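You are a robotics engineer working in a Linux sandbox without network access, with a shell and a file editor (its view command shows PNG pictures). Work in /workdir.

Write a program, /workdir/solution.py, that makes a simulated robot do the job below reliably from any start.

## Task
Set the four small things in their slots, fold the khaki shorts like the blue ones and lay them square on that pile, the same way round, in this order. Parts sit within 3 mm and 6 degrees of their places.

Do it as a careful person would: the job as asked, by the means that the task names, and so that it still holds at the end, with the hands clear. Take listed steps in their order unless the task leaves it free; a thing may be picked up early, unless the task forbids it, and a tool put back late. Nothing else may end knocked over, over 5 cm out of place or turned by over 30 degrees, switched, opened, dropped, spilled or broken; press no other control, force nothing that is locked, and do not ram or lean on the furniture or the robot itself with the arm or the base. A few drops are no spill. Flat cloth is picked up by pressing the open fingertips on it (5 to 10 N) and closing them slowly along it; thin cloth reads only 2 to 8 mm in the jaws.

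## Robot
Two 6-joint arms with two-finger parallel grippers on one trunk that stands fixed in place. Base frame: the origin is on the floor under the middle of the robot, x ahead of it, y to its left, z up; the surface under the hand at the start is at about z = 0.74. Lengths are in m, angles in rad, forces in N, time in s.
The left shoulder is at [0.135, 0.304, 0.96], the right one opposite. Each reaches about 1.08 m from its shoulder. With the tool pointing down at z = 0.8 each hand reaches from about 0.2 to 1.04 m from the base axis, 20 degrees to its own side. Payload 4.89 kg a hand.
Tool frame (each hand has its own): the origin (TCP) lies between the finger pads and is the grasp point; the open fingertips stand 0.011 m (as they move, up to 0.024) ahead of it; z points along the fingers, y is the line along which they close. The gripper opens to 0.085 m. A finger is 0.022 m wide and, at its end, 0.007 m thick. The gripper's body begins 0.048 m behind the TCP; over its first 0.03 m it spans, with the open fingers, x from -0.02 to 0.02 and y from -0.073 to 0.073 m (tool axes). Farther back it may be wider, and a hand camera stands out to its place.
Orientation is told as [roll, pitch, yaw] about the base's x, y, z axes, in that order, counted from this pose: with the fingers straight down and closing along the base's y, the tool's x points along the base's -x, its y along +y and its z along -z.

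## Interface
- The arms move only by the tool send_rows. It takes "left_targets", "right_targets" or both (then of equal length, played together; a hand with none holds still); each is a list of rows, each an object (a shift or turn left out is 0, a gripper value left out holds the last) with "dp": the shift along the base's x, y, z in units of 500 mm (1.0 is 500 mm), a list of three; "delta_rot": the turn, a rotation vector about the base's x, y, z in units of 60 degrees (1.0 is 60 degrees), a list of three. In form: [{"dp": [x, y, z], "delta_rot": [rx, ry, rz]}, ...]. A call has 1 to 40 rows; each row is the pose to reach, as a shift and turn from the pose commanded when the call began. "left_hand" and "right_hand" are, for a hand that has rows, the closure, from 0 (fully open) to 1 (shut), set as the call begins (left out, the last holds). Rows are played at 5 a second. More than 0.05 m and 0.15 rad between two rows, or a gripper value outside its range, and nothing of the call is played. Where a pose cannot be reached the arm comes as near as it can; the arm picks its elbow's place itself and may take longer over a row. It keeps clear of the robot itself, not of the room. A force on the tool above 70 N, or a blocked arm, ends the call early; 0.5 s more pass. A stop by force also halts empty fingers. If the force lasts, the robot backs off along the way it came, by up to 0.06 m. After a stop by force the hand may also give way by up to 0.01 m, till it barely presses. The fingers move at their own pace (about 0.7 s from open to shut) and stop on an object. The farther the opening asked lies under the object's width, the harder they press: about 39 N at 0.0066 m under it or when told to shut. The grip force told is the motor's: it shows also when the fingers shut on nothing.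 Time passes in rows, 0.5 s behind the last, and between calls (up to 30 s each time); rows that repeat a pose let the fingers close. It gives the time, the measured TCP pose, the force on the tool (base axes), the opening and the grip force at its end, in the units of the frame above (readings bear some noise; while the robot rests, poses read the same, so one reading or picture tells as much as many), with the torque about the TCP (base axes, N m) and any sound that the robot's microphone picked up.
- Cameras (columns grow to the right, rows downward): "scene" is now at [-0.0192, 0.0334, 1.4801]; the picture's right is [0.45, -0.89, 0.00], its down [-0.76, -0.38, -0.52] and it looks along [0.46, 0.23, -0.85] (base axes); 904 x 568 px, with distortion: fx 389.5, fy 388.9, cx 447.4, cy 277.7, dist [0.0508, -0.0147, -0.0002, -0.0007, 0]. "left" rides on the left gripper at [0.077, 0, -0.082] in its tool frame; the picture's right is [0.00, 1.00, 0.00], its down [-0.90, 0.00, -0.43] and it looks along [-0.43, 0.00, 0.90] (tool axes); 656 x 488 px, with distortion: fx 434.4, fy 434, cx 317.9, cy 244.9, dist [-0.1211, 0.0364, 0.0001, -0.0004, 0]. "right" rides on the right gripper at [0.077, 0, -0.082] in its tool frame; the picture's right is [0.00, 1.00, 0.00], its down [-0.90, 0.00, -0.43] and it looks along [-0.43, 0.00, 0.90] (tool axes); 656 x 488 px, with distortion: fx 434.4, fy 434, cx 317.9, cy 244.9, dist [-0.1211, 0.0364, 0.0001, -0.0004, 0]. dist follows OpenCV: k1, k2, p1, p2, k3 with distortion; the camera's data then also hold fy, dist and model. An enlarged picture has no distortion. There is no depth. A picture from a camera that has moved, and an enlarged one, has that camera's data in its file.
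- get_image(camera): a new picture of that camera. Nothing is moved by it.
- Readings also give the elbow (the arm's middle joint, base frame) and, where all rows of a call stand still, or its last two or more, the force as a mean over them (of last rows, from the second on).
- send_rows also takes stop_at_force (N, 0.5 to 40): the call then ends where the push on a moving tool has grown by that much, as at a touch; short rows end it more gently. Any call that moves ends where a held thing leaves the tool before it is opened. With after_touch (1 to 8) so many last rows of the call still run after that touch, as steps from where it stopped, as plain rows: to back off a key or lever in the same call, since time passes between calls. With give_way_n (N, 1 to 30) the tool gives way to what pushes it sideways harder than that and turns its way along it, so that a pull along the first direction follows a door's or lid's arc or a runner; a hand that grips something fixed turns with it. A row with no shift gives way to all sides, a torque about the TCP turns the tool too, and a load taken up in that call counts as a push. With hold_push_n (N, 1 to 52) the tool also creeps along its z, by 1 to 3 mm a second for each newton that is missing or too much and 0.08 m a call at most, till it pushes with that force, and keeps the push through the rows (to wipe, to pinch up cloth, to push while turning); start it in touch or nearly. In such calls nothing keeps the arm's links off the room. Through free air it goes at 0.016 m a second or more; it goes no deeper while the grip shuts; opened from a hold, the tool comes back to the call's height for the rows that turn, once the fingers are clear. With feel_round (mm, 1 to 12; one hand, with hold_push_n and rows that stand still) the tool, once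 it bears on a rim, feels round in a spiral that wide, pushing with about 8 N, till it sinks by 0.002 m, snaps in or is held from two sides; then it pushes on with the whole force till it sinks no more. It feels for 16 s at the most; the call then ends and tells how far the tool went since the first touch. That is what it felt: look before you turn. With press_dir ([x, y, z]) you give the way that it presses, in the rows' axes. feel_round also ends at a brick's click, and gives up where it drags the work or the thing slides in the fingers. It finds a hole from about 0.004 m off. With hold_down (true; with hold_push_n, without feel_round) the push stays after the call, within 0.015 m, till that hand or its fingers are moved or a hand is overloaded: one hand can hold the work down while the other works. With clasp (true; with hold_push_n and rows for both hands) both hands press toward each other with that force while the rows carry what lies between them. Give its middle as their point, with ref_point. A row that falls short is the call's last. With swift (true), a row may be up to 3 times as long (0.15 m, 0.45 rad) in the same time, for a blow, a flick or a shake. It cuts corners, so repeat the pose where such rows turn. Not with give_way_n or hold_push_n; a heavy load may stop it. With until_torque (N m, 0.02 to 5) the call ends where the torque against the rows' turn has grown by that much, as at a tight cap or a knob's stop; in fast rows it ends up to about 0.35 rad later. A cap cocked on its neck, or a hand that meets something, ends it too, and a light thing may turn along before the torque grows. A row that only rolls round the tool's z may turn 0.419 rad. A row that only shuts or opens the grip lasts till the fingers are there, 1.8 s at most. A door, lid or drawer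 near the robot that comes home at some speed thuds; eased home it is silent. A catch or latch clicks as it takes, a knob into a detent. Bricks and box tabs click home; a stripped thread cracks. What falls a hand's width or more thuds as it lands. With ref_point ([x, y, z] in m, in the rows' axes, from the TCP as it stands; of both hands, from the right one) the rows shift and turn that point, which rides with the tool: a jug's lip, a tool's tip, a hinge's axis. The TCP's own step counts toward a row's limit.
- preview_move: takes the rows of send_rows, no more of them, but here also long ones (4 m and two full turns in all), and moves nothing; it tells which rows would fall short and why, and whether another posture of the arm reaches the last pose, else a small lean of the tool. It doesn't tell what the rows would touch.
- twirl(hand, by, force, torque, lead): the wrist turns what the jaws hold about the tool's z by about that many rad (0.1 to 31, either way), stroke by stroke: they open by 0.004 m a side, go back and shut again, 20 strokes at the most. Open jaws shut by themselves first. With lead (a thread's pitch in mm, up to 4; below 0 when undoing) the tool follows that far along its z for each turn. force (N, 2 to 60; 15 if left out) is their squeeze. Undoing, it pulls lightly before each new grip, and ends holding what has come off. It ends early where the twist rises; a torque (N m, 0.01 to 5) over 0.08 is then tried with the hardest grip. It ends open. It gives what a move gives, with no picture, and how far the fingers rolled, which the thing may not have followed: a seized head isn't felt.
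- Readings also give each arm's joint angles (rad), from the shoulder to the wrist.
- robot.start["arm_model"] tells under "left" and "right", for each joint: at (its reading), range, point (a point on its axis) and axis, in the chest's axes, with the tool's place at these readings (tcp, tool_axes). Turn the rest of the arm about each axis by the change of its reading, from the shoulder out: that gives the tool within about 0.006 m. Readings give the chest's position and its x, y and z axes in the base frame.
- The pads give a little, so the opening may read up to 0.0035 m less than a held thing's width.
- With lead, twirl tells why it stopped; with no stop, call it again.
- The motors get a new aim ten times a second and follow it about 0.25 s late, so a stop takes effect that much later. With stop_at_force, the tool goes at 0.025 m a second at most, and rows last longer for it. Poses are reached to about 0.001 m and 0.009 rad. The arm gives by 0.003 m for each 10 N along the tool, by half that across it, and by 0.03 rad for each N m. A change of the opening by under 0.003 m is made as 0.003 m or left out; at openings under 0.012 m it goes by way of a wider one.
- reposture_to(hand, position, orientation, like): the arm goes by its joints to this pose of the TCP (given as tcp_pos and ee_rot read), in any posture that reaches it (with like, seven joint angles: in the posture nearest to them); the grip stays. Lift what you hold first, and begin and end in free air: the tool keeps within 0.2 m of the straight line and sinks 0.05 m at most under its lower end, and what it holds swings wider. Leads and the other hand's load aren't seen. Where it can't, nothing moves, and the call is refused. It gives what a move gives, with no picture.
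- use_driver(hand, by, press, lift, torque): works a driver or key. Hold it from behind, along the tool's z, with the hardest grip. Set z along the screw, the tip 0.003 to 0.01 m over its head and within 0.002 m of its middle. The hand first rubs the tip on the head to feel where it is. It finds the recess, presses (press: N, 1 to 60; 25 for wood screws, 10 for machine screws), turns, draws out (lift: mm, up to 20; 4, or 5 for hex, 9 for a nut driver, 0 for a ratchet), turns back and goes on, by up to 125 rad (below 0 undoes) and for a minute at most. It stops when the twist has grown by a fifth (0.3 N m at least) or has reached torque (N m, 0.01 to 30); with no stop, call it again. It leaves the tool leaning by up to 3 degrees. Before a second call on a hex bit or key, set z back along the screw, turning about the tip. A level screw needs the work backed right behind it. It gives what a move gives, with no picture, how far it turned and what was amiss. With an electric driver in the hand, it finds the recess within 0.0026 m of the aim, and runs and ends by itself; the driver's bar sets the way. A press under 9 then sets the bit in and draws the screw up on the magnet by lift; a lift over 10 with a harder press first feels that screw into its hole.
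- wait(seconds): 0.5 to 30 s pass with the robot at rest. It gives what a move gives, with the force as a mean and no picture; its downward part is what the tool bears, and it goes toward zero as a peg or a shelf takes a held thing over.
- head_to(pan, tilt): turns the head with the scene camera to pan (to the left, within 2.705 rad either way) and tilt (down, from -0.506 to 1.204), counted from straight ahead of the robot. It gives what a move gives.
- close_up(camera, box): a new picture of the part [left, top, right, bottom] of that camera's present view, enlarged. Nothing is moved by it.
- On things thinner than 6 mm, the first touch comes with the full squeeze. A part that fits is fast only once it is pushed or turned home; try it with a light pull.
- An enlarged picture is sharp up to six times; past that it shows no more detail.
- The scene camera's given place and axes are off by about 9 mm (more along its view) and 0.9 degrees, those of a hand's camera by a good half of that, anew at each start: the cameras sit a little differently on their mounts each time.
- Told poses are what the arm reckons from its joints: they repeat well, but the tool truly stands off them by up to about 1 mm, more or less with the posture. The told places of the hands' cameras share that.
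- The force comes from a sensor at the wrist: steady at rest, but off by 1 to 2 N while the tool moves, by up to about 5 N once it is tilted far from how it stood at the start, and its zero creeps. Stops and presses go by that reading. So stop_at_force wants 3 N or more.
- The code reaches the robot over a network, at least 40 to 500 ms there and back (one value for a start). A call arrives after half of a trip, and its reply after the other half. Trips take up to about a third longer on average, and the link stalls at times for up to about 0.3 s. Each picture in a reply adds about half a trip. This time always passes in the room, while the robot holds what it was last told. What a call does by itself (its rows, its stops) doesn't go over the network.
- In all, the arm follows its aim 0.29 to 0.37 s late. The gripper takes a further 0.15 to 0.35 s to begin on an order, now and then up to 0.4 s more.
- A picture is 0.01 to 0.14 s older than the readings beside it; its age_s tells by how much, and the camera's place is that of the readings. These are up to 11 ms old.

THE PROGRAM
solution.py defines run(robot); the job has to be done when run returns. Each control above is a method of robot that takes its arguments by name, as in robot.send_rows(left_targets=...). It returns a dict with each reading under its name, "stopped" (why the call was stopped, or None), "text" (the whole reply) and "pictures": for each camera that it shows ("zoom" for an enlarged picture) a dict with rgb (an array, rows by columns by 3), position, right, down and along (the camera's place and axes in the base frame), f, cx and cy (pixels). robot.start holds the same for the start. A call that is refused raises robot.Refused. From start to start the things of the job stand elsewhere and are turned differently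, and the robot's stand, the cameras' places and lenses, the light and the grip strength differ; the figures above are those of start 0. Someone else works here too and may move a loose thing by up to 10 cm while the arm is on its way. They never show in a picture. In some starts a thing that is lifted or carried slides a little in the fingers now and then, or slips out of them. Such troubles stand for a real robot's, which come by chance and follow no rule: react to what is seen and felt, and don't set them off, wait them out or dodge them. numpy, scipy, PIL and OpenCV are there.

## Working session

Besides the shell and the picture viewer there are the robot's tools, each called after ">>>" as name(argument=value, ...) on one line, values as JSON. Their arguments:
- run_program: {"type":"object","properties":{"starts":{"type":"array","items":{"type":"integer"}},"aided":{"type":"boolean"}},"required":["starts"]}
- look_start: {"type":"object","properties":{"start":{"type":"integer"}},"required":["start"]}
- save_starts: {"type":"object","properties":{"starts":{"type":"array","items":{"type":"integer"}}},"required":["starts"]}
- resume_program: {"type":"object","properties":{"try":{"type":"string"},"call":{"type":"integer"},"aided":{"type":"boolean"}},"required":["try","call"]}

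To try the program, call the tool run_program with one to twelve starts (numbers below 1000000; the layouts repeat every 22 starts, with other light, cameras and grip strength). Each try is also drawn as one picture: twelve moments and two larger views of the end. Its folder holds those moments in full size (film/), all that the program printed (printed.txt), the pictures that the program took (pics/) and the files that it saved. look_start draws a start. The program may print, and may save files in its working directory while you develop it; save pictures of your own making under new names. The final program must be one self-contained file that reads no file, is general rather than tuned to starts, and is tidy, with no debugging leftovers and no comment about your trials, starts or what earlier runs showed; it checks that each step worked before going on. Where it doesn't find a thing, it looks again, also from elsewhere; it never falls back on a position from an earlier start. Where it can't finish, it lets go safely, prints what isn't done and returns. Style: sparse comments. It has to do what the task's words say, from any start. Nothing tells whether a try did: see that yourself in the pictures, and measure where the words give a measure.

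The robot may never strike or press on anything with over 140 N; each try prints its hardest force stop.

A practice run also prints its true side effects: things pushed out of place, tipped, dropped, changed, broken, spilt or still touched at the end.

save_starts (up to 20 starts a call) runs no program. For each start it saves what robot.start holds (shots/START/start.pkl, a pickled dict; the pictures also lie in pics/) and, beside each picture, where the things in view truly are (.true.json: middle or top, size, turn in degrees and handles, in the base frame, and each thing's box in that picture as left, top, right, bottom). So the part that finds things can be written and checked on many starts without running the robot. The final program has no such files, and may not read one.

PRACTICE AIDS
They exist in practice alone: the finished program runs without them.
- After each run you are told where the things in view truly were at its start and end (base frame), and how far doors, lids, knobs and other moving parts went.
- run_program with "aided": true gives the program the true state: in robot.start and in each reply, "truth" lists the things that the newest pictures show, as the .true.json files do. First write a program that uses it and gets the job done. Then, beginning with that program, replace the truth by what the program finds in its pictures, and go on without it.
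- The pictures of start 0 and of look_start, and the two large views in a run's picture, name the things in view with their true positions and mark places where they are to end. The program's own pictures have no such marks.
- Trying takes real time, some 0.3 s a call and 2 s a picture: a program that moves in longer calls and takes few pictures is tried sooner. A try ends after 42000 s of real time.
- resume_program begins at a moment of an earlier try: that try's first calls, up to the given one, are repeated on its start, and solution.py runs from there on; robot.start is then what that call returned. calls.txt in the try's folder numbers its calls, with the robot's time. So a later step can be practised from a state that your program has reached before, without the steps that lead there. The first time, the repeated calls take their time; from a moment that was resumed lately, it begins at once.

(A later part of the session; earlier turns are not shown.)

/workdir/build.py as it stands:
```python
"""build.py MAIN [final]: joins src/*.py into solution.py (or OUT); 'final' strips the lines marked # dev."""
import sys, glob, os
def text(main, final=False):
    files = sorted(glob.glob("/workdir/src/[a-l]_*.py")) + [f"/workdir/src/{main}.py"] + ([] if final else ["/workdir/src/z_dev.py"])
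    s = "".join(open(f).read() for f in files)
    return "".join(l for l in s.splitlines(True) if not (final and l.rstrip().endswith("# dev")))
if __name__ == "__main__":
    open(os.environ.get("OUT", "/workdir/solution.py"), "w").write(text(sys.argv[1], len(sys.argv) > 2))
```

```bash
cd /workdir && cat src/d_parts.py src/e_clothsee.py src/b_vision.py
```

```text
class Kit:
    """Finds the caddy and seats the parts with the left hand."""

    def __init__(self, bot):
        self.bot = bot
        self.caddy = None
        self.edge = None
        self.lying = {}
        self.failed = []
        self.done, self.felt = set(), set()

    def world(self, xy, z):
        return at(self.caddy[:2] + rot2(self.caddy[2]) @ xy, z)

    def local(self, xy):
        return (xy[..., :2] - self.caddy[:2]) @ rot2(self.caddy[2])

    def in_caddy(self, p):
        return box_distance(self.local(p), np.array([0.062, 0.095])) < 0

    def survey(self):
        b = self.bot
        b.move({h: parked(h) for h in HANDS}, grip={h: 0.085 for h in HANDS}, **FAST)
        for pan, tilt in ((0.15, 0.85), (-0.3, 0.9), (0.5, 0.8), (0.0, 0.55), (0.0, 1.15)):
            b.call("head_to", pan=pan, tilt=tilt)
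            self.caddy, score = find_caddy(b.look("scene"), [0.7, 0.1], (0.55, 0.6), np.arange(-np.pi, np.pi, 0.12), 0.003)
            if score > 0.62 and self.calibrate("left"):
                self.find_edge()
                for h in HANDS:
                    b.go(h, b.shifted(h, 0.05 * UP), parked(h), **FAST)
                    if h == "left":
                        self.calibrate("right")
                return
        raise Trouble("the caddy wasn't found")

    def caddy_in(self, view):
        place, score = find_caddy(view, self.caddy, (0.15, 0.17), self.caddy[2] + np.arange(-0.12, 0.13, 0.03), 0.0012)
        return slot_edges(view, place) if score > 0.6 else {}

    def calibrate(self, h):
        """Measures how the hand's camera sits on its mount, from views of the empty slots."""
        b, shots = self.bot, []
        for offset, distance, swivel, slant in (((0, 0), 0.24, -1.2, 0.35), ((0, 0), 0.24, 1.2, 0.35), ((0.03, 0), 0.36, 0, 0.1), ((-0.14, 0), 0.4, 0.4 * SIDE[h], 0)):
            b.go(h, eye(h, self.world(offset, RIM), distance, swivel, slant), **FAST)
            view = b.look(h)
            edges = self.caddy_in(view)
            if edges:
                shots.append((view, edges))
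        if len(shots) < 3:
            return False
        mount, caddy, error = calibrate(shots, self.caddy)
        trace(b, "calibrated", h, mount, caddy, error, len(shots))  # dev
        if error < 0.0005:
            b.mount[h], self.caddy = mount, caddy if h == "left" else self.caddy
        return error < 0.0005

    def relocate(self):
        """Measures the caddy's place anew by its empty slots."""
        self.bot.go("left", eye("left", at(self.caddy, RIM), 0.24, 0.4, 0.2), **FAST)
        view, known = self.bot.look("left"), self.caddy
        edges = slot_edges(view, known, set(PARTS) - self.done)
        if edges:
            self.caddy = least_squares(lambda p: 1000 * np.r_[slot_misfit(view, edges, p), 0.02 * (p - known)], known, x_scale=0.005, loss="soft_l1", f_scale=0.3).x
        trace(self.bot, "relocated", self.caddy - known, list(edges))  # dev

    def find_edge(self):
        """The bench's front edge, along the caddy's x."""
        view = self.bot.look("left")
        X = grid(self.world([-0.27, 0], 0), (0.07, 0.26), TABLE, 0.001, self.caddy[2])
        top = view.sample(X, logs(view.rgb) @ np.float32([3, 0.5, -3]))[:, abs(self.local(X[0])[:, 1]) > 0.12]
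        step = np.median(cv2.filter2D(top, -1, np.sign(np.arange(-12.0, 13))[:, None]), axis=1)
        self.edge = self.local(X[step.argmax(), 0])[0]
        trace(self.bot, "edge", self.edge)  # dev

    def slot(self, name):
        size, middle = PARTS[name]
        return self.world(middle, FLOOR + size[2] / 2), spin(self.caddy[2] + np.pi / 2)

    def search(self, names):
        """Looks over the bench till each named part has been seen."""
        b, names = self.bot, sorted(names)
        allowed = lambda xy: self.local(xy)[..., 0] > self.edge - 0.01
        for offset, distance, swivel in (((-0.12, 0), 0.4, 0.4), ((-0.1, 0.12), 0.36, -0.5), ((-0.1, -0.14), 0.36, 1.1), ((0.05, 0), 0.5, 0)):
            b.go("left", eye("left", self.world(offset, BOARD), distance, swivel, 0), grip=0.085, **FAST)
            view = b.look("left")
            for name in list(names):
                near, score = spot(view, name, allowed)
                seen = score > 0.09 and outline(view, name, near)
                trace(b, "spot", name, near, score)  # dev
                if seen:
                    self.lying[name] = near, view.plane(cv2.findNonZero(np.uint8(seen[0]))[::5, 0], near[2])[:, :2]
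                    names.remove(name)
            if not names:
                break
        return not names

    def inspect(self, name, near, twist=0.0):
        """Pose of a part from two close views, with its z as far up as its shape allows."""
        views = []
        for swivel, slant in ((0.9, 0.4), (-0.3, 0.5)):
            self.bot.go("left", eye("left", near, 0.2, swivel + twist, slant), grip=0.085, **FAST)
            views.append(self.bot.look("left"))
        fit = fit_part(name, views, near, RIM if self.in_caddy(near) else 0)
        trace(self.bot, "fit", name, *((fit[0], np.degrees(heading(fit[1][:, 0])), np.degrees(np.arccos(abs(fit[1][2, 2]))), fit[2]) if fit else ()))  # dev
        if fit is None or fit[2] > 2.5 or not (FLOOR + 0.002 if self.in_caddy(fit[0]) else TABLE) < fit[0][2] < RIM + 0.03:
            return None
        p, R, _ = fit
        R = max((R @ turn([a, 0, 0]) for a in np.arange(0, 2 * np.pi, np.pi / 2 if name == "chalk" else np.pi)), key=lambda Q: Q[2, 2])
        return p, R

    def seated(self, name, p, R):
        """A part that was felt to sink into its slot need only be seen there."""
        goal, Q = self.slot(name)
        off = np.linalg.norm((p - goal)[:2])
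        square = (name == "tape" or abs(R[:, 0] @ Q[:, 1]) < 0.1) and R[2, 2] > np.cos(0.11)
        return off < 0.005 if name in self.felt else square and off < 0.003 and p[2] < goal[2] - 0.001

    def ground(self, P, name):
        """Height of what stands under each point, leaving out the named part."""
        xy = self.local(P)
        z = np.where(box_distance(xy + [0.078, 0], np.array([0.145, 0.11])) < 0.003, BOARD, TABLE)
        z = np.where(box_distance(xy, np.array([0.062, 0.095])) < 0.003, RIM, z)
        for other, (_, points) in self.lying.items():
            if other != name:
                z = np.where(np.linalg.norm(P[:, None, :2] - points, axis=2).min(1) < 0.004, RIM + 0.015, z)
        return z

    def grips(self, name, p, R, size, swivels, tilts):
        """Ways to take a box by its top: (cost, TCP, tool axes, width)."""
        for a, tilt in product(swivels, tilts):
            Q = R @ spin(a) @ DOWN @ turn([0, tilt, 0])
            width = size[0] if abs(np.sin(a)) > 0.7 else size[1]
            tip = p + R[:, 2] * (0.0085 + 0.011 * abs(np.sin(tilt)) - size[2] / 2)
            corners = tip + np.array([[x, side * (width / 2 + y), 0] for x in (-0.011, 0, 0.011) for side in (-1, 1) for y in (0.003, 0.009, 0.015)]) @ Q.T
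            lack = max(0, (self.ground(corners, name) + 0.0015 - corners[:, 2]).max())
            tcp = tip + lack * R[:, 2] / R[2, 2] - fingertip(width) * Q[:, 2]
            tried = sum(np.linalg.norm(tcp - q) < 0.01 and angle(Q, R_) < 0.14 for q, R_ in self.failed)
            if lack < size[2] - 0.013 and reaches("left", tcp + 0.05 * UP, Q):
                yield 2 * abs(tilt) + 10 * width + 300 * lack + 0.2 * abs(posture("left", tcp, Q)[2]) + tried, tcp, Q, width

    def spare_place(self, name):
        spots = [self.world([x, y], BOARD) for x in (-0.15, -0.135, -0.165, -0.12, -0.18) for y in (0, 0.02, -0.02, 0.04, -0.04, 0.06, -0.06)]
        others = np.vstack([points for other, (_, points) in self.lying.items() if other != name] + [self.caddy[None, :2]])
        return max(spots, key=lambda p: min(0.07, np.linalg.norm(others - p[:2], axis=1).min()))

    def plan(self, name, p, R):
        """Grip and release for the part's next move: to its slot if it lies flat, else flat onto the board."""
        size = np.array(PARTS[name][0])
        halves, twelfths = np.array([0, np.pi]), np.arange(12) * np.pi / 6
        swivels = {"tape": twelfths, "magnet": halves + np.pi / 2}.get(name, twelfths[::3])
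        spare, (slot, square) = self.spare_place(name) + UP * size[2] / 2, self.slot(name)
        jobs = []
        if R[2, 2] < np.cos(0.95):
            R = max((R @ turn([a, 0, 0]) for a in (-np.pi / 2, np.pi / 2)), key=lambda Q: Q[2, 2])
            goals = [(spare + 0.003 * UP, spin(a) @ turn([over, 0, 0])) for a in twelfths for over in (-1.25, 1.25)]
            jobs.append((self.grips(name, p, R, size[[0, 2, 1]], halves + np.pi / 2, [-0.35]), goals))
        else:
            if R[2, 2] > np.cos(0.14) and not self.in_caddy(p):
                R = spin(heading(R[:, 0]))
                p = at(p, min((z + size[2] / 2 for z in (TABLE, BOARD)), key=lambda z: abs(z - p[2])))
                goals = [(slot, square @ spin(a)) for a in (twelfths if name == "tape" else halves)]
                jobs.append((self.grips(name, p, R, size, swivels, [0, -0.15, -0.3, -0.42]), goals))
            jobs.append((self.grips(name, p, R, size, swivels, [0, -0.3, 0.3, -0.55, 0.55]), [(spare, square @ spin(a)) for a in halves]))
        for grips, goals in jobs:
            options = []
            for (cost, tcp, Q, width), (goal, G) in product(grips, goals):
                end = goal + G @ R.T @ (tcp - p), G @ R.T @ Q
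                if min(Q[2, 0], end[1][2, 0]) > -0.45 and reaches("left", end[0] + 0.03 * UP, end[1]):
                    options.append((cost + 0.2 * abs(posture("left", *end)[2]), (tcp, Q), end, width, goal))
            for _, start, end, width, goal in sorted(options, key=lambda option: option[0])[:30]:
                if self.bot.clear("left", *start) and self.bot.clear("left", *end):
                    return start, end, width, goal
        return None

    def lower(self, p, R):
        """Sets the held part down. Where it bears on a slot's rim, it is tried a little to each side."""
        b, h = self.bot, "left"
        for i, (along, across) in enumerate(((0, 0), (1.4, 0), (-1.4, 0), (0, 1.2), (0, -1.2), (2.6, 0), (-2.6, 0), (0, 0))):
            q = p + 0.001 * (along * unit(at(R[:, 0], 0)) + across * R[:, 1])
            if i:
                b.go(h, b.shifted(h, 0.003 * UP), (q + 0.01 * UP, R))
            b.go(h, (q - 0.002 * UP, R), step=0.0025, stop_at_force=4)
            trace(b, "lowered", b.measured(h)[0] - p)  # dev
            if not self.in_caddy(p) or b.measured(h)[0][2] - p[2] < 0.0035:
                return True
        return False

    def shift(self, start, end, width):
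        """Takes a part at one pose of the hand and sets it down at another. Returns whether it arrived, and went all the way down."""
        b, h, carried = self.bot, "left", False
        above = lambda pose, by: (pose[0] + by * UP, pose[1])
        before = lambda by: (start[0] - by * start[1][:, 2], start[1])
        b.go(h, above(before(0.03), 0.04), before(0.022), grip=min(0.085, width + 0.016), **FAST)
        if not b.go(h, start, stop_at_force=8):
            b.jaw(h, width - 0.006, rest=1)
            trace(b, "gripped", width)  # dev
            if abs(b.width(h) - width + 0.0015) < 0.003:
                cruise = max(start[0][2], end[0][2]) + 0.03
                slipped = b.go(h, (at(start[0], cruise), start[1]), (at(end[0], cruise), end[1]), above(end, 0.012), swing=0.25, rest=1)
                carried = not slipped and b.width(h) > width - 0.005
        down = carried and self.lower(*end) and b.width(h) > width - 0.005
        if not carried:
            self.failed.append(start)
        b.jaw(h, min(0.085, width + 0.012))
        b.go(h, b.shifted(h, 0.04 * UP - 0.01 * b.pose[h][1][:, 2]), rows=2)
        return carried, down

    def settle(self, name, near):
        nudged = False
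        for attempt in range(10):
            pose = None
            for twist in ((0, 0.6), (0.5, -0.5), (-0.5, 0))[attempt // 2 % 3]:
                pose = pose or (None if near is None else self.inspect(name, near, twist))
            if pose is None:
                self.lying.pop(name, None)
                self.search(set(PARTS) - self.done)
                near = self.lying.get(name, [None])[0]
                continue
            self.lying[name] = pose[0], (pose[0] + grid([0, 0], np.array(PARTS[name][0][:2]) / 2, 0, 0.004).reshape(-1, 3) @ pose[1].T)[:, :2]
            if self.seated(name, *pose):
                self.done.add(name)
                return
            if nudged and not self.in_caddy(pose[0]):
                self.relocate()
            plan = self.plan(name, *pose)
            trace(self.bot, "plan", name, *((plan[0][0], plan[1][0], plan[2], plan[0][1][:, 2], plan[1][1][:, 2]) if plan else ()))  # dev
            near = pose[0] + 0.005 * UP
            if plan:
                nudged |= self.in_caddy(pose[0])
                carried, down = self.shift(*plan[:3])
                (self.felt.add if down else self.felt.discard)(name)
                near = plan[3] + 0.005 * UP if carried else None

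    def seat_all(self):
        """Seats the parts, those in the middle of the board first."""
        guess = lambda name: self.lying.get(name, [None])[0]
        for _ in range(2):
            todo = [name for name in PARTS if name not in self.done]
            if todo:
                self.search(todo)
            for name in sorted(todo, key=lambda name: 1 if guess(name) is None else np.linalg.norm(self.local(guess(name)) + [0.13, 0])):
                self.settle(name, guess(name))

    def verify(self):
        """Looks whether the seated parts are still in their slots."""
        for name in sorted(self.done):
            pose = self.inspect(name, self.slot(name)[0]) or self.inspect(name, self.slot(name)[0], 0.6)
            if pose is None or not self.seated(name, *pose):
                self.done.remove(name)


# ---------------------------------------------------------------- seeing cloth

PILE_TOP = 0.772
# the shorts' half width against the distance below the waistband
WAIST, SEAM = 0.187, ([0, 0.04, 0.1, 0.16, 0.22, 0.27, 0.33, 0.475], [0.187, 0.187, 0.216, 0.243, 0.264, 0.277, 0.289, 0.31])
# outline of folded shorts: x runs from the crease to the waistband, y toward the centre fold
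FOLDED = np.array([[-0.136, 0.1525], [0.136, 0.1525], [0.136, -0.0345], [0.096, -0.0345], [0.067, -0.0485], [0.067, -0.1575], [-0.078, -0.1365], [-0.136, -0.1245]])


def greenness(view):
    """How much greener each pixel is than wood and wall, and which pixels are bluish."""
    L = logs(view.rgb, 1.2)
    green, warm = L @ np.float32([-1, 2, -1]), L[..., 0] - L[..., 2]
    lit = (L[..., 1] > np.log(22)) & ~view.hidden
    bluish = warm < np.percentile(warm[lit], 70) - 0.65
    return (green - np.percentile(green[lit & ~bluish], 25)) * (L[..., 1] > np.log(12)) * ~view.hidden, bluish


def tidy(mask, radius=2):
    return cv2.morphologyEx(cv2.morphologyEx(np.uint8(mask), cv2.MORPH_OPEN, disc(radius)), cv2.MORPH_CLOSE, disc(radius))


def biggest(mask, within=None):
    """The connected piece of a mask that has the most pixels (within a region), with its holes filled."""
    count, labels = cv2.connectedComponents(np.uint8(mask))
    votes = np.bincount(labels.ravel() if within is None else labels[within], minlength=count + 1)[1:]
    piece = np.uint8((labels == 1 + votes.argmax()) & (votes.max() > 0))
    return cv2.drawContours(piece, cv2.findContours(piece, cv2.RETR_EXTERNAL, cv2.CHAIN_APPROX_NONE)[0], -1, 1, -1)


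def khaki(view, board):
    """The shorts' pixels. The board (given by its corners) has nearly their hue, but is paler."""
    green, bluish = greenness(view)
    mask = (green > 0.115) & ~bluish
    behind = cover(view, [board]) if ((board - view.pos) @ view.R[:, 2] > 0.02).all() else np.zeros_like(mask)
    sure = cv2.erode(np.uint8(mask & ~behind), disc(4)) > 0
    light = cv2.GaussianBlur(grey(view.rgb), (0, 0), 1.2)
    if sure.sum() > 500:
        behind &= (light > 1.15 * np.percentile(light[sure], 80)) | (green < 0.8 * np.median(green[sure]))
    return tidy(mask & ~behind, 3)


def blue(view):
    green, bluish = greenness(view)
    return tidy(bluish & (green < -0.03), 3)


def polygon_distance(xy, corners):
    """Distance to a polygon's outline, below zero inside."""
    a, d = xy[..., None, :] - corners, np.roll(corners, -1, 0) - corners
    gap = np.linalg.norm(a - np.clip((a * d).sum(-1) / (d * d).sum(-1), 0, 1)[..., None] * d, axis=-1).min(-1)
    b = a - d
    winding = np.arctan2(a[..., 0] * b[..., 1] - a[..., 1] * b[..., 0], (a * b).sum(-1)).sum(-1)
    return np.where(abs(winding) > 3, -gap, gap)


class Patch:
    """The outline of something flat that lies between two heights."""

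    def __init__(self, view, mask, low, high):
        self.area = 0
        contours = cv2.findContours(mask, cv2.RETR_EXTERNAL, cv2.CHAIN_APPROX_NONE)[0]
        if contours and len(contours[0]) > 60:
            px = contours[0][::3, 0]
            free = cv2.erode(np.uint8(~view.hidden), disc(5), borderValue=0)[px[:, 1], px[:, 0]] > 0
            along = np.roll(px, -2, 0) - np.roll(px, 2, 0)
            xy, beside = (view.plane(q, high)[:, :2] for q in (px, px + along[:, ::-1] * [-0.2, 0.2]))
            facing = ((beside - xy) * (view.pos[:2] - xy)).sum(1) > 0
            xy[facing] = view.plane(px, low)[facing, :2]
            shape = cv2.moments(np.float32(1000 * xy))
            self.area, self.middle = shape["m00"] / 1e6, np.array([shape["m10"], shape["m01"]]) / max(shape["m00"], 1) / 1000
            self.ring, self.points, self.whole = xy, xy[free], free.mean() > 0.97

    def local(self, place):
        return (self.points - place[:2]) @ rot2(place[2])

    def fit(self, yaws):
        """Place (x, y, yaw) of the folded outline that suits the patch best, and the mean misfit."""
        misfit = lambda p: polygon_distance(self.local(p)[::2], FOLDED)
        fits = [least_squares(misfit, [*(self.middle - rot2(a) @ [-0.012, 0.018]), a], x_scale=[0.01, 0.01, 0.1], loss="soft_l1", f_scale=0.004, max_nfev=20) for a in yaws]
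        best = min(fits, key=lambda fit: fit.cost)
        return best.x, abs(best.fun).mean()

    def corner(self, near, a, b):
        """The corner near a point, between two edges that run from it in the directions a and b."""
        for _ in range(3):
            d = (self.points - near) @ np.c_[a, b]
            first = d[(abs(d[:, 0] - 0.03) < 0.018) & (abs(d[:, 1]) < 0.04), 1]
            second = d[(abs(d[:, 1] - 0.024) < 0.012) & (abs(d[:, 0]) < 0.05), 0]
            near = near + (np.median(first) * b if len(first) > 2 else 0) + (np.median(second) * a if len(second) > 2 else 0)
        return near if min(len(first), len(second)) > 2 and np.linalg.norm(self.points - near, axis=1).min() < 0.016 else None

    def waistband(self, yaw):
        """Left and right end of a waistband from which the shorts run in about the direction yaw."""
        v = np.arange(0.01, 0.09, 0.01)
        model = np.vstack([np.c_[np.zeros(21), np.linspace(-WAIST, WAIST, 21)]] + [np.c_[v, side * np.interp(v, *SEAM)] for side in (-1, 1)])
        options = []
        for a in yaw + np.arange(-0.6, 0.61, 0.06):
            xy = self.points @ rot2(a)
            for middle in xy[xy[:, 0] < xy[:, 0].min() + 0.08][::2]:
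                options.append((np.minimum(np.linalg.norm(middle + model[:, None] - xy[::2], axis=2).min(1), 0.035).mean(), a, rot2(a) @ middle))
        error, a, middle = min(options, key=lambda option: option[0])
        down, left = rot2(a).T
        ends = [self.corner(middle + side * WAIST * left, -side * left, down) for side in (1, -1)]
        return (*ends, error)


def hanging_tip(groups, axis, height, bite):
    """Middle of the hanging cloth a bite above its lowest point, from (view, mask) pairs grouped by viewpoint."""
    zs = height + np.arange(-0.09, 0.16, 0.005)
    X = np.stack([grid(axis, (0.16, 0.16), z, 0.005) for z in zs])
    flat = X.reshape(-1, X.shape[2], 3)
    solid = np.all([np.mean([view.sample(flat, mask) for view, mask in group], 0) > 0.5 for group in groups], 0).reshape(X.shape[:3])
    labels = label(solid)[0]
    if not solid.any():
        return None
    solid = labels == np.bincount(labels[solid]).argmax()
    low = np.flatnonzero(solid.sum((1, 2)) > 2)
    if len(low) < 12 or low[0] == 0:
        return None
    top = low[0] + round(bite / 0.005)
    labels = label(solid[:top + 1])[0]
    lobe = labels == np.bincount(labels[low[0]][solid[low[0]]]).argmax()
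    return at(X[:top + 1][lobe].mean(0), zs[top])


# ---------------------------------------------------------------- pictures

class View:
    """A picture with its camera; mount is the camera's own error (shift, rotation vector)."""

    def __init__(self, pic, mount=np.zeros(6)):
        self.rgb = np.ascontiguousarray(pic["rgb"])
        self.K = np.array([[pic["f"], 0, pic["cx"]], [0, pic.get("fy", pic["f"]), pic["cy"]], [0, 0, 1.0]])
        self.dist = np.array(pic.get("dist", np.zeros(5)), float)
        self.told = np.array(pic["position"], float), Rot.from_matrix(np.c_[pic["right"], pic["down"], pic["along"]]).as_matrix()
        self.hidden = np.zeros(self.rgb.shape[:2], bool)
        self.seat(mount)

    def seat(self, mount):
        self.pos, self.R = self.told[0] + self.told[1] @ mount[:3], self.told[1] @ turn(mount[3:])
        return self

    def project(self, X):
        V = (np.asarray(X, float) - self.pos) @ self.R
        xy = V[..., :2] / np.maximum(V[..., 2:], 1e-3)
        r2 = np.minimum((xy ** 2).sum(-1, keepdims=True), 2.5)
        return xy * (1 + self.dist[0] * r2 + self.dist[1] * r2 ** 2) * self.K.diagonal()[:2] + self.K[:2, 2]

    def sights(self, px):
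        xy = cv2.undistortPoints(np.asarray(px, float).reshape(-1, 1, 2), self.K, self.dist)[:, 0]
        d = np.c_[xy, np.ones(len(xy))]
        return d / np.linalg.norm(d, axis=1, keepdims=True)

    def rays(self, px):
        return self.sights(px) @ self.R.T

    def plane(self, px, z):
        d = self.rays(px)
        return self.pos + d * ((z - self.pos[2]) / d[:, 2])[:, None]

    def sample(self, X, image=None):
        uv = self.project(X).astype(np.float32)
        return cv2.remap(self.rgb if image is None else image, uv[..., 0], uv[..., 1], cv2.INTER_LINEAR)


def grid(centre, half, z, res, yaw=0.0):
    """Points of a level patch, indexed along its x and y."""
    xs, ys = (np.arange(-round(h / res), round(h / res) + 1) * res for h in half)
    xy = np.stack(np.meshgrid(xs, ys, indexing="ij"), -1) @ rot2(yaw).T + centre[:2]
    return np.dstack([xy, np.full(xy.shape[:2], z)])


def box_distance(P, half):
    q = np.abs(P) - half
    return np.linalg.norm(np.maximum(q, 0), axis=-1) + np.minimum(q.max(-1), 0)


def grey(rgb):
    return rgb.astype(np.float32) @ np.float32([0.2, 0.5, 0.3])


def logs(rgb, blur=1.0):
    return np.log(cv2.GaussianBlur(rgb.astype(np.float32), (0, 0), blur) + 3)


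def disc(radius):
    return cv2.getStructuringElement(cv2.MORPH_ELLIPSE, (2 * radius + 1,) * 2)


def cover(view, pieces):
    drawn = np.zeros(view.rgb.shape[:2], np.uint8)
    for piece in pieces:
        cv2.fillConvexPoly(drawn, cv2.convexHull(view.project(piece).round().astype(np.int32)), 1)
    return drawn > 0


def jaws(view, width):
    """Pixels that the hand's own fingers may cover."""
    tip = fingertip(width) + 0.002
    pieces = [[[x, side * (width / 2 + y), z] for x in (-0.013, 0.013) for y in (-0.001, thick) for z in (-0.045, end)]
              for side in (-1, 1) for thick, end in ((0.01, tip), (0.034, tip - 0.025))]
    return cover(view, view.told[0] + (np.array(pieces) - LENS) @ LENS_AXES @ view.told[1].T)
```

```bash
cd /workdir/dev && cat hs.py s7.py && ls /tmp/st | head -50
```

```text
"""Harness: Shorts on the surrogate.  run(layout, par, first, last, **overrides)"""
import os, subprocess, pickle, sys, io, traceback
os.environ["OMP_NUM_THREADS"] = os.environ["OPENBLAS_NUM_THREADS"] = "1"
subprocess.run("OUT=dev/sol.py python3 build.py m_none", shell=True, cwd="/workdir")
import numpy as np, cv2
cv2.setNumThreads(1)
from sim import Sim, sheet, HEAPR
from xs import PARS, score, txt, par
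import sol
from sol import *
sol.PEEK[0] = False

def fresh(layout, k, seed=0):
    s = Sim(layout, seed, **PARS[k], res=(10, 12, 7)); bx, by = s.board
    b = Bot(s); kit = Kit(b); kit.caddy = np.array([bx + .078, by, 0]); kit.edge = -.272
    sh = Shorts(b, kit); s.calm = 40
    s.c.flat((bx - .15, by + .45), 0); s.c.v[:] = 0
    b.move({h: parked(h) for h in HANDS}, grip={h: 0.085 for h in HANDS}, **FAST)
    b.call("head_to", pan=0, tilt=.35)
    sh.pile = np.array(s.pile)
    return sh

def held(sh, h="left", uv=None):
    s, b = sh.bot.robot, sh.bot
    uv = uv or (s.rng.uniform(-.06, .06), s.rng.uniform(.08, .2))
    s.c.flat((s.board[0] - .15, s.board[1] + .45), 0)
    if h == "right": s.c.flat((.5, -.25), 0, .8)
    s.attach(h, uv, aim(0)); s.calm = 0; b.call("wait", seconds=.2); b.pose[h] = b.measured(h)
    return h

def top(s, label, span=.7, size=260, at=None):
    return s.view(at=at, span=span, size=size, label=label)
def side(s, label, span=1., size=260, az=np.pi, el=.3):
    return s.view(span=span, size=size, label=label, az=az, el=el)

def save(sh, stage, key, *extra): pickle.dump((sh, extra), open(f"/tmp/st/{stage}_{key}.pkl", "wb"))
def load(stage, key):
    sh, extra = pickle.load(open(f"/tmp/st/{stage}_{key}.pkl", "rb")); sh.bot.robot.short = []
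    return (sh, *extra)
def logto(key):
    sol.LOG[:] = open(f"/tmp/st/log_{key}.txt", "w"), open("/dev/null", "w")
"""half checkpoint -> band -> fold for sag variants. s7.py keys "[variants]" """
from hs import *
def f(job):
    key, var = job; tag = key + "".join(f"_{k}{v}" for k, v in var.items())
    logto(tag); sh,=load("laid",key); s=sh.bot.robot; ims=[]; t0=s.t
    V0 = dict(sol.V); sol.V.update(var); ot=sol.trace
    def tr(b,*a):
        ot(b,*a); P={h:s.H[h].p for h in HANDS}
        if a[0] in ("doubled","pack"):
            s.H["left"].p=np.array([0,2,1.]); ims.append(top(s,f"{tag} "+(txt(score(s))[:14] if a[0] in ("pack",) else ""),size=240,span=.6 if a[0] in("laid","doubled") else .5)); s.H["left"].p=P["left"]
        if a[0] in ("over site","pack up"): ims.append(side(s,f"{a[0]} {s.t-t0:.0f}",size=240,span=.7,az=-2.9))
        if a[0] in ("legs","landed"): ims.append(side(s,f"{a[0]} {s.t-t0:.0f}",size=240,span=.7,az=-.5,el=.8))
    sol.trace=tr
    try:
        sh.take_band(*sh.halve()); save(sh,"band",tag)
        yaw=sh.fold(); save(sh,"fold",tag,yaw)
        patch,place,fault=sh.pack(yaw,TABLE+.004,TABLE+.014)
        sh.carry(patch,place); r=f"{fault:.3f} {sh.neat(.02)} {txt(score(s))}"
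    except Trouble as e: r=str(e)
    except Exception: r=traceback.format_exc()
    sol.trace=ot; sol.V.update(V0)
    print(tag,r,round(s.t-t0),len(s.short),s.short[:1],flush=True)
    return (ims[:7]+[np.zeros((240,240,3),np.uint8)]*7)[:7]
if __name__=="__main__": par(f,[(k,v) for k in sys.argv[1].split(",") for v in eval(sys.argv[2])],7)
band_0_1.pkl
band_0_1_7.pkl
band_0_1_7_sag0.15_site0.pkl
band_0_1_7_sag0_site0.pkl
band_12_2_5.pkl
band_14_0.pkl
band_14_0_12.pkl
band_14_0_5_sag0.15_site0.pkl
band_14_0_5_sag0_site0.pkl
band_14_0_7.pkl
band_17_3.pkl
band_17_3_12.pkl
band_17_3_12_sag0.15_site0.pkl
band_17_3_12_sag0_site0.pkl
band_17_3_7.pkl
band_5_2_14.pkl
band_9_1.pkl
band_9_1_12.pkl
fold_0_1.pkl
fold_0_1_7.pkl
fold_0_1_7_sag0.15_site0.pkl
fold_0_1_7_sag0_site0.pkl
fold_12_2_5.pkl
fold_14_0.pkl
fold_14_0_12.pkl
fold_14_0_5_sag0.15_site0.pkl
fold_14_0_5_sag0_site0.pkl
fold_14_0_7.pkl
fold_17_3.pkl
fold_17_3_12.pkl
fold_17_3_12_sag0.15_site0.pkl
fold_17_3_12_sag0_site0.pkl
fold_17_3_7.pkl
fold_5_2_14.pkl
fold_9_1.pkl
fold_9_1_12.pkl
half_0_1.pkl
half_0_1_7.pkl
half_12_2_5.pkl
half_14_0.pkl
half_14_0_12.pkl
half_14_0_7.pkl
half_17_3.pkl
half_17_3_12.pkl
half_17_3_7.pkl
half_5_2_14.pkl
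half_9_1.pkl
half_9_1_12.pkl
hems_0_1.pkl
hems_12_2.pkl
```

```bash
cd /workdir && cd dev && time python3 s7.py 0_1_7 "[dict(site=0),dict()]" && ls /tmp/st | grep laid; sed -n 1,200p sim.py | cut -c1-200 | head -150
```

```text
0_1_7 the waistband isn't folded in half 16 0 []
0_1_7_site0 the waistband isn't folded in half 16 0 []
laid_0_1.pkl
laid_0_1_12.pkl
laid_0_1_14.pkl
laid_0_1_5.pkl
laid_0_1_7.pkl
laid_12_2.pkl
laid_12_2_12.pkl
laid_12_2_14.pkl
laid_12_2_5.pkl
laid_12_2_7.pkl
laid_14_0.pkl
laid_14_0_12.pkl
laid_14_0_14.pkl
laid_14_0_5.pkl
laid_14_0_7.pkl
laid_17_3.pkl
laid_17_3_12.pkl
laid_17_3_14.pkl
laid_17_3_5.pkl
laid_17_3_7.pkl
laid_4_1.pkl
laid_4_1_12.pkl
laid_4_1_14.pkl
laid_4_1_5.pkl
laid_4_1_7.pkl
laid_5_2.pkl
laid_5_2_12.pkl
laid_5_2_14.pkl
laid_5_2_5.pkl
laid_5_2_7.pkl
laid_9_1.pkl
laid_9_1_12.pkl
laid_9_1_14.pkl
laid_9_1_5.pkl
laid_9_1_7.pkl
"""Stand-in robot on the surrogate cloth (same API subset as the real one)."""
import copy, pickle, time
import numpy as np, cv2
from scipy.spatial.transform import Rotation as Rot
from cloth import Cloth, raster, half_width
from kin import Arm, AM
from lib import stretch
R0 = np.diag([-1.0, 1.0, -1.0]); HANDS = ("left", "right"); DT = 0.01
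BOARD = {0: (.395, .03), 1: (.495, .03), 2: (.395, .13), 3: (.445, .18), 4: (.795, .13), 5: (.745, .08), 6: (.495, .08), 7: (.445, .08), 8: (.445, .08), 9: (.395, .13), 10: (.495, .13),
         11: (.445, .08), 12: (.845, .08), 13: (.395, .13), 14: (.495, .23), 15: (.845, .08), 16: (.745, .08), 17: (.495, .08), 18: (.495, .13), 19: (.445, .08), 20: (.445, .08), 21: (.445, .18)}
PILE = {0: (.44, .884, 3), 2: (.455, 1., -2), 4: (.928, .985, -13), 5: (.837, .964, -2), 6: (.566, .94, -5), 7: (.544, .933, 4), 8: (.473, .945, -3), 9: (.409, .985, -1), 12: (.972, .932, -7), 13: (.4
        14: (.52, 1.113, -4), 15: (.942, .934, -18), 16: (.819, .931, -6), 17: (.571, .93, 1), 18: (.546, .997, -6), 21: (.52, 1.03, 6)}
HEAPR = (4, 9, 12, 15, 16, 19, 21)
ARMS = {h: Arm(h) for h in HANDS}
tipz = lambda w: np.interp(w, [0, 0.02, 0.043, 0.06, 0.085], [0.024, 0.024, 0.0225, 0.0195, 0.011])


    pass


class Hand:
    def __init__(s, h):
        s.h = h; s.q = ARMS[h].at.copy(); s.p, s.R = ARMS[h].fk(s.q)[:2]
        s.cp, s.cR = s.p.copy(), s.R.copy(); s.w = s.wt = 0.085; s.wait = 0
        s.idx = np.zeros(0, int); s.loc = np.zeros((0, 3)); s.mid = s.idx; s.tip = {}; s.held = False; s.fz = 0.0

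    def tips(s):
        return np.array([s.p + s.R @ [x, sg * (s.w / 2 + t), tipz(s.w)] for sg in (-1, 1) for x in (-0.011, 0.011) for t in (0, 0.007)])


class Sim:
    Refused = Refused

    def __init__(s, layout=0, seed=0, reach=True, layers="all", **par):
        s.rng = np.random.default_rng(seed); s.c = Cloth(**par); s.t = 0.0; s.reach = reach; s.layers = layers
        s.H = {h: Hand(h) for h in HANDS}; s.head = (0.4, 1.0); s.lat = 0.25; s.short = []; s.film = None; s.mark = 0
        s.place(layout)

    def place(s, layout):
        bx, by = s.board = BOARD[layout]; s.layout = layout
        px, py, a = PILE.get(layout) or (bx + s.rng.uniform(.01, .12), by + s.rng.uniform(.85, .89), s.rng.uniform(-15, 8))
        s.pile = (px, py, np.radians(a)); c, n = np.cos(s.pile[2]), np.sin(s.pile[2])
        L = lambda x, y: (px + c * x - n * y, py + n * x + c * y)
        s.B = [((bx - .194 + .4, by + .57, .72), (.8, 2.0, .04), 0), ((bx, by, .746), (.29, .22, .012), 0), ((bx + .078, by, .7595), (.124, .19, .015), 0),
               ((*L(0, 0), .756), (.278, .317, .032), s.pile[2])]
        s.c.boxes(s.B)

    def floor(s, P):
        z = np.zeros(len(P))
        for cen, size, yaw in s.B:
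            d = P[:, :2] - cen[:2]; u = d @ [np.cos(yaw), np.sin(yaw)]; v = d @ [-np.sin(yaw), np.cos(yaw)]
            z = np.where((abs(u) < size[0] / 2) & (abs(v) < size[1] / 2), np.maximum(z, cen[2] + size[2] / 2), z)
        return z

    def gap(s, H):
        T = H.tips(); g = T[:, 2] - s.floor(T)
        if g.min() < 0.03:
            X = s.c.samples()
            for k in (0, 1):
                m = T[4 * k:4 * k + 4].mean(0); near = np.flatnonzero((np.linalg.norm(X[:, :2] - m[:2], axis=1) < 0.007) & (X[:, 2] < m[2] + 0.012))
                g[4 * k:4 * k + 4] -= 0.0028 * s.count(near)
        return g.min()

    def count(s, idx):
        U = s.c.SUV[idx]; n = 0
        while len(U):
            U = U[np.linalg.norm(U - U[0], axis=1) > 0.035]; n += 1
        return n

    def step(s, goal=None, press=()):
        I, M, A, B, N = [], [], [], [], []
        X = None
        for h, H in s.H.items():
            p0, Q0, w0 = H.p, H.R, H.w
            if goal and h in goal:
                H.p, H.R = goal[h]
            H.wait -= DT
            if H.wait <= 0 and abs(H.w - H.wt) > 1e-6 and not (H.held and H.wt < H.w):
                H.w = H.w + np.clip(H.wt - H.w, -1, 1) * min(1, (0.06 if h in press else 0.12) * DT / abs(H.wt - H.w))
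            if h in press and H.w != w0:
                dz = (tipz(w0) - tipz(H.w)) * H.R[:, 2]; H.p = H.p + dz; H.off = H.off + dz
            if H.w > w0 and H.held:
                H.held = False; H.idx = H.idx[:0]; H.tip = {}
            if H.w < w0 or (H.w > w0 and h in press):
                X = s.c.samples() if X is None else X
                S = (X - p0) @ Q0; zt = tipz(w0); T = H.tips(); low = (T[:, 2] - s.floor(T)).reshape(2, 4).min(1) < 0.016
                col = (abs(S[:, 0]) < 0.012) & (S[:, 2] > zt - 0.04)
                for k, sg in enumerate((-1, 1)):
                    if h in press and low[k] and sg not in H.tip:
                        j = np.flatnonzero(col & (abs(sg * S[:, 1] - w0 / 2 - 0.003) < 0.006) & (S[:, 2] < zt + 0.014))
                        if len(j) and s.layers == "top":
                            top = j[S[j, 2].argmin()]; j = j[np.linalg.norm(s.c.SUV[j] - s.c.SUV[top], axis=1) < 0.03]
                        if len(j):
                            H.tip[sg] = (j, S[j] - [0, sg * w0 / 2, zt])
                for sg, (j, loc) in H.tip.items():
                    I.append(j); M.append(np.full(len(j), 2)); N.append(np.zeros((len(j), 3)))
                    A.append(p0 + (loc + [0, sg * w0 / 2, zt]) @ Q0.T); B.append(H.p + (loc + [0, sg * H.w / 2, tipz(H.w)]) @ H.R.T)
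                if H.w < w0:
                    mid = np.flatnonzero(col & (abs(S[:, 1]) < w0 / 2 + 0.001) & (S[:, 2] < zt + (0.001 if not H.tip else -0.002)))
                    if H.tip and w0 > 0.02:
                        V = (s.c.x[:, :3] - p0) @ Q0; k = (abs(V[:, 0]) < 0.03) & (abs(V[:, 1]) < w0 / 2 - 0.008) & (abs(V[:, 2] - zt) < 0.02)
                        s.c.v[k, 2] += 0.12
                    for sg in (-1, 1):
                        j = mid[sg * S[mid, 1] > w0 / 2 - 0.005]
                        I.append(j); M.append(np.full(len(j), 1)); N.append(np.tile(-sg * H.R[:, 1], (len(j), 1)))
                        P = S[j].copy(); P[:, 1] = sg * max(0, w0 / 2 - 0.0013); A.append(p0 + P @ Q0.T); P[:, 1] = sg * max(0, H.w / 2 - 0.0013); B.append(H.p + P @ H.R.T)
                    if H.w <= 0.009 and len(mid) + sum(len(t[0]) for t in H.tip.values()) >= 3:
                        if len(mid) < 8:
                            mid = np.concatenate([mid] + [t[0] for t in H.tip.values()])
                        j = s.rng.permutation(mid)[:40]; H.idx, H.loc, H.held, H.tip = j, S[j] + (p0 - H.p) @ Q0, True, {}
            else:
                H.tip = {}
            if H.held:
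                I.append(H.idx); M.append(np.zeros(len(H.idx), int)); N.append(np.zeros((len(H.idx), 3)))
                A.append(p0 + H.loc @ Q0.T); B.append(H.p + H.loc @ H.R.T)
        if I and sum(map(len, I)):
            s.calm = 0; s.c.advance(DT, np.concatenate(I), np.concatenate(M), np.vstack(A), np.vstack(B), np.vstack(N))
        elif getattr(s, "calm", 0) < 40:
            s.c.advance(DT); s.calm = getattr(s, "calm", 0) + 1 if np.abs(s.c.v).max() < 0.03 else 0
            s.free = getattr(s, "free", 0) + 1
            if s.free > 200: s.calm = 40
        if I: s.free = 0
        s.t += DT
        if s.film is not None and s.t >= s.mark and s.calm < 40:
            s.mark = s.t + s.every; s.film.append((s.t, s.c.x.copy(), {h: (H.p, H.R, H.w) for h, H in s.H.items()}))

    def idle(s, T):
        for _ in range(int(round(T / DT))):
            s.step()

    def send_rows(s, left_targets=None, right_targets=None, left_hand=None, right_hand=None, swift=False, stop_at_force=None, hold_push_n=None, **kw):
        path = {}
        for h, rows in (("left", left_targets), ("right", right_targets)):
            if rows:
                if len(rows) > 40: raise Refused("too many rows")
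                H = s.H[h]; P = [H.cp] + [H.cp + 0.5 * np.array(r.get("dp", [0, 0, 0])) for r in rows]
                Q = [H.cR] + [Rot.from_rotvec(np.array(r.get("delta_rot", [0, 0, 0])) * np.pi / 3).as_matrix() @ H.cR for r in rows]
                for i in range(len(rows)):
                    rv = Rot.from_matrix(Q[i].T @ Q[i + 1]).as_rotvec(); k = 3 if swift else 1
                    if np.linalg.norm(P[i + 1] - P[i]) > 0.05 * k + 1e-9 or np.linalg.norm(rv) > max(0.15 * k, 0.419 * (np.hypot(rv[0], rv[1]) < 1e-3)) + 1e-9:
                        raise Refused(f"row {i} too long {np.linalg.norm(P[i + 1] - P[i]):.3f} {np.linalg.norm(rv):.3f}")
                path[h] = [P, Q]
        for h, (P, Q) in path.items():
            H = s.H[h]; H.cp, H.cR = P[-1], Q[-1]; P[0], Q[0] = H.p, H.R
            if s.reach:
                for i in range(1, len(P)):
                    D, az = stretch(h, P[i], Q[i]); z = Q[i][:, 2]; a5 = np.cross(z, [-np.sin(az), np.cos(az), 0]); sn = np.linalg.norm(a5); a5 /= sn
                    q6 = np.arctan2(-np.cross(-a5, Q[i][:, 0]) @ z, -a5 @ Q[i][:, 0])
                    if abs(q6) > 3.0 or abs(q6 - getattr(H, "q6", q6)) > 3 or sn < 0.25 or D < 0.16: s.short.append((round(s.t, 1), h, "wrist", np.round(P[i], 2).tolist(), round(float(q6), 2), round(f
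real	0m9.199s
user	0m16.688s
sys	0m0.254s
```

```bash
cd /workdir/dev && cut -c1-200 /tmp/st/log_0_1_7.txt; grep -n "def par" -A14 xs.py
```

```text
[53.7|0] waistband [0.5954, 0.7042] [0.5505, 0.3447] 0.0045 0.1093 | L [0.642, 0.49, 1.113] [0.0, 0.0, 0.0] 0.085 R [0.45, -0.01, 1.05] [0.0, 0.0, 0.0] 0.06 
[57.7|0] touch left | L [0.626, 0.682, 0.765] [0, 0, 4] 0.044 R [0.45, -0.01, 1.05] [0.0, 0.0, 0.0] 0.06 stopped in row 1 (left hand): the force on the tool changed by as much as was asked
[59.0|2] pinch left | L [0.626, 0.682, 0.767] [0, 0, 8] 0.0086 R [0.45, -0.01, 1.05] [0.0, 0.0, 0.0] 0.06 
[63.0|7] halved | L [0.588, 0.376, 0.781] [0.0, 0.0, 0.0] 0.0086 R [0.45, -0.01, 1.05] [0.0, 0.0, 0.0] 0.06 
[67.8|8] doubled [0.5665, 0.5052] [0.5456, 0.3567] [0.5729, 0.5245] [0.5505, 0.3447] | L [0.692, 0.412, 1.013] [0.0, 0.0, 0.0] 0.085 R [0.45, -0.01, 1.05] [0.0, 0.0, 0.0] 0.06 
29:def par(f, jobs, cols):
30-    with Pool(2) as p: R = p.map(f, jobs, 1)
31-    sheet([im for r in R for im in r], cols)
32-
33-def doubled2(s, C):
34-    """two-panel shorts, halved, waistband at C running to -y, legs to +x"""
35-    u, v = s.c.UV.T; k = np.sign(np.round(u, 4)); P = s.c.PN
36-    s.c.x[:, 0] = C[0] + v; s.c.x[:, 1] = C[1] - np.abs(u) - (k == 0) * 0.0015 * P
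37-    s.c.x[:, 2] = 0.7415 + 0.004 + k * (0.0028 - 0.0012 * P); s.c.v[:] = 0; s.calm = 0; s.idle(1)
38-def pack2(s, K, yaw):
39-    u, v = s.c.UV.T; k = np.sign(np.round(u, 4)); P = s.c.PN
40-    vs = np.unique(v.round(4)); vc = v[np.abs(v - 0.272) < 0.012].mean(); j = np.where(np.abs(v - vc) < 0.012, 0, np.sign(vc - v))
41-    t = k * (0.0028 - 0.0012 * P)
42-    xy = np.c_[np.abs(v - vc) * (j != 0) - (j == 0) * t, -np.abs(u) - (k == 0) * 0.0015 * P]
43-    s.c.x[:, :2] = K + xy @ rot2(yaw).T; s.c.x[:, 2] = 0.7415 + 0.0095 + j * (0.0055 + t); s.c.v[:] = 0; s.calm = 0; s.idle(1)
```

```bash
cd /workdir/dev && grep -n "def sheet" -A10 sim.py; ls -t ../pics | head -3
```

```text
294:def sheet(ims, cols, path="/workdir/pics/m.png"):
295-    ims = list(ims) + [ims[0] * 0] * (-len(ims) % cols)
296-    cv2.imwrite(path, np.vstack([np.hstack(ims[i:i + cols]) for i in range(0, len(ims), cols)])[..., ::-1])
m.png
e.png
p.png
```

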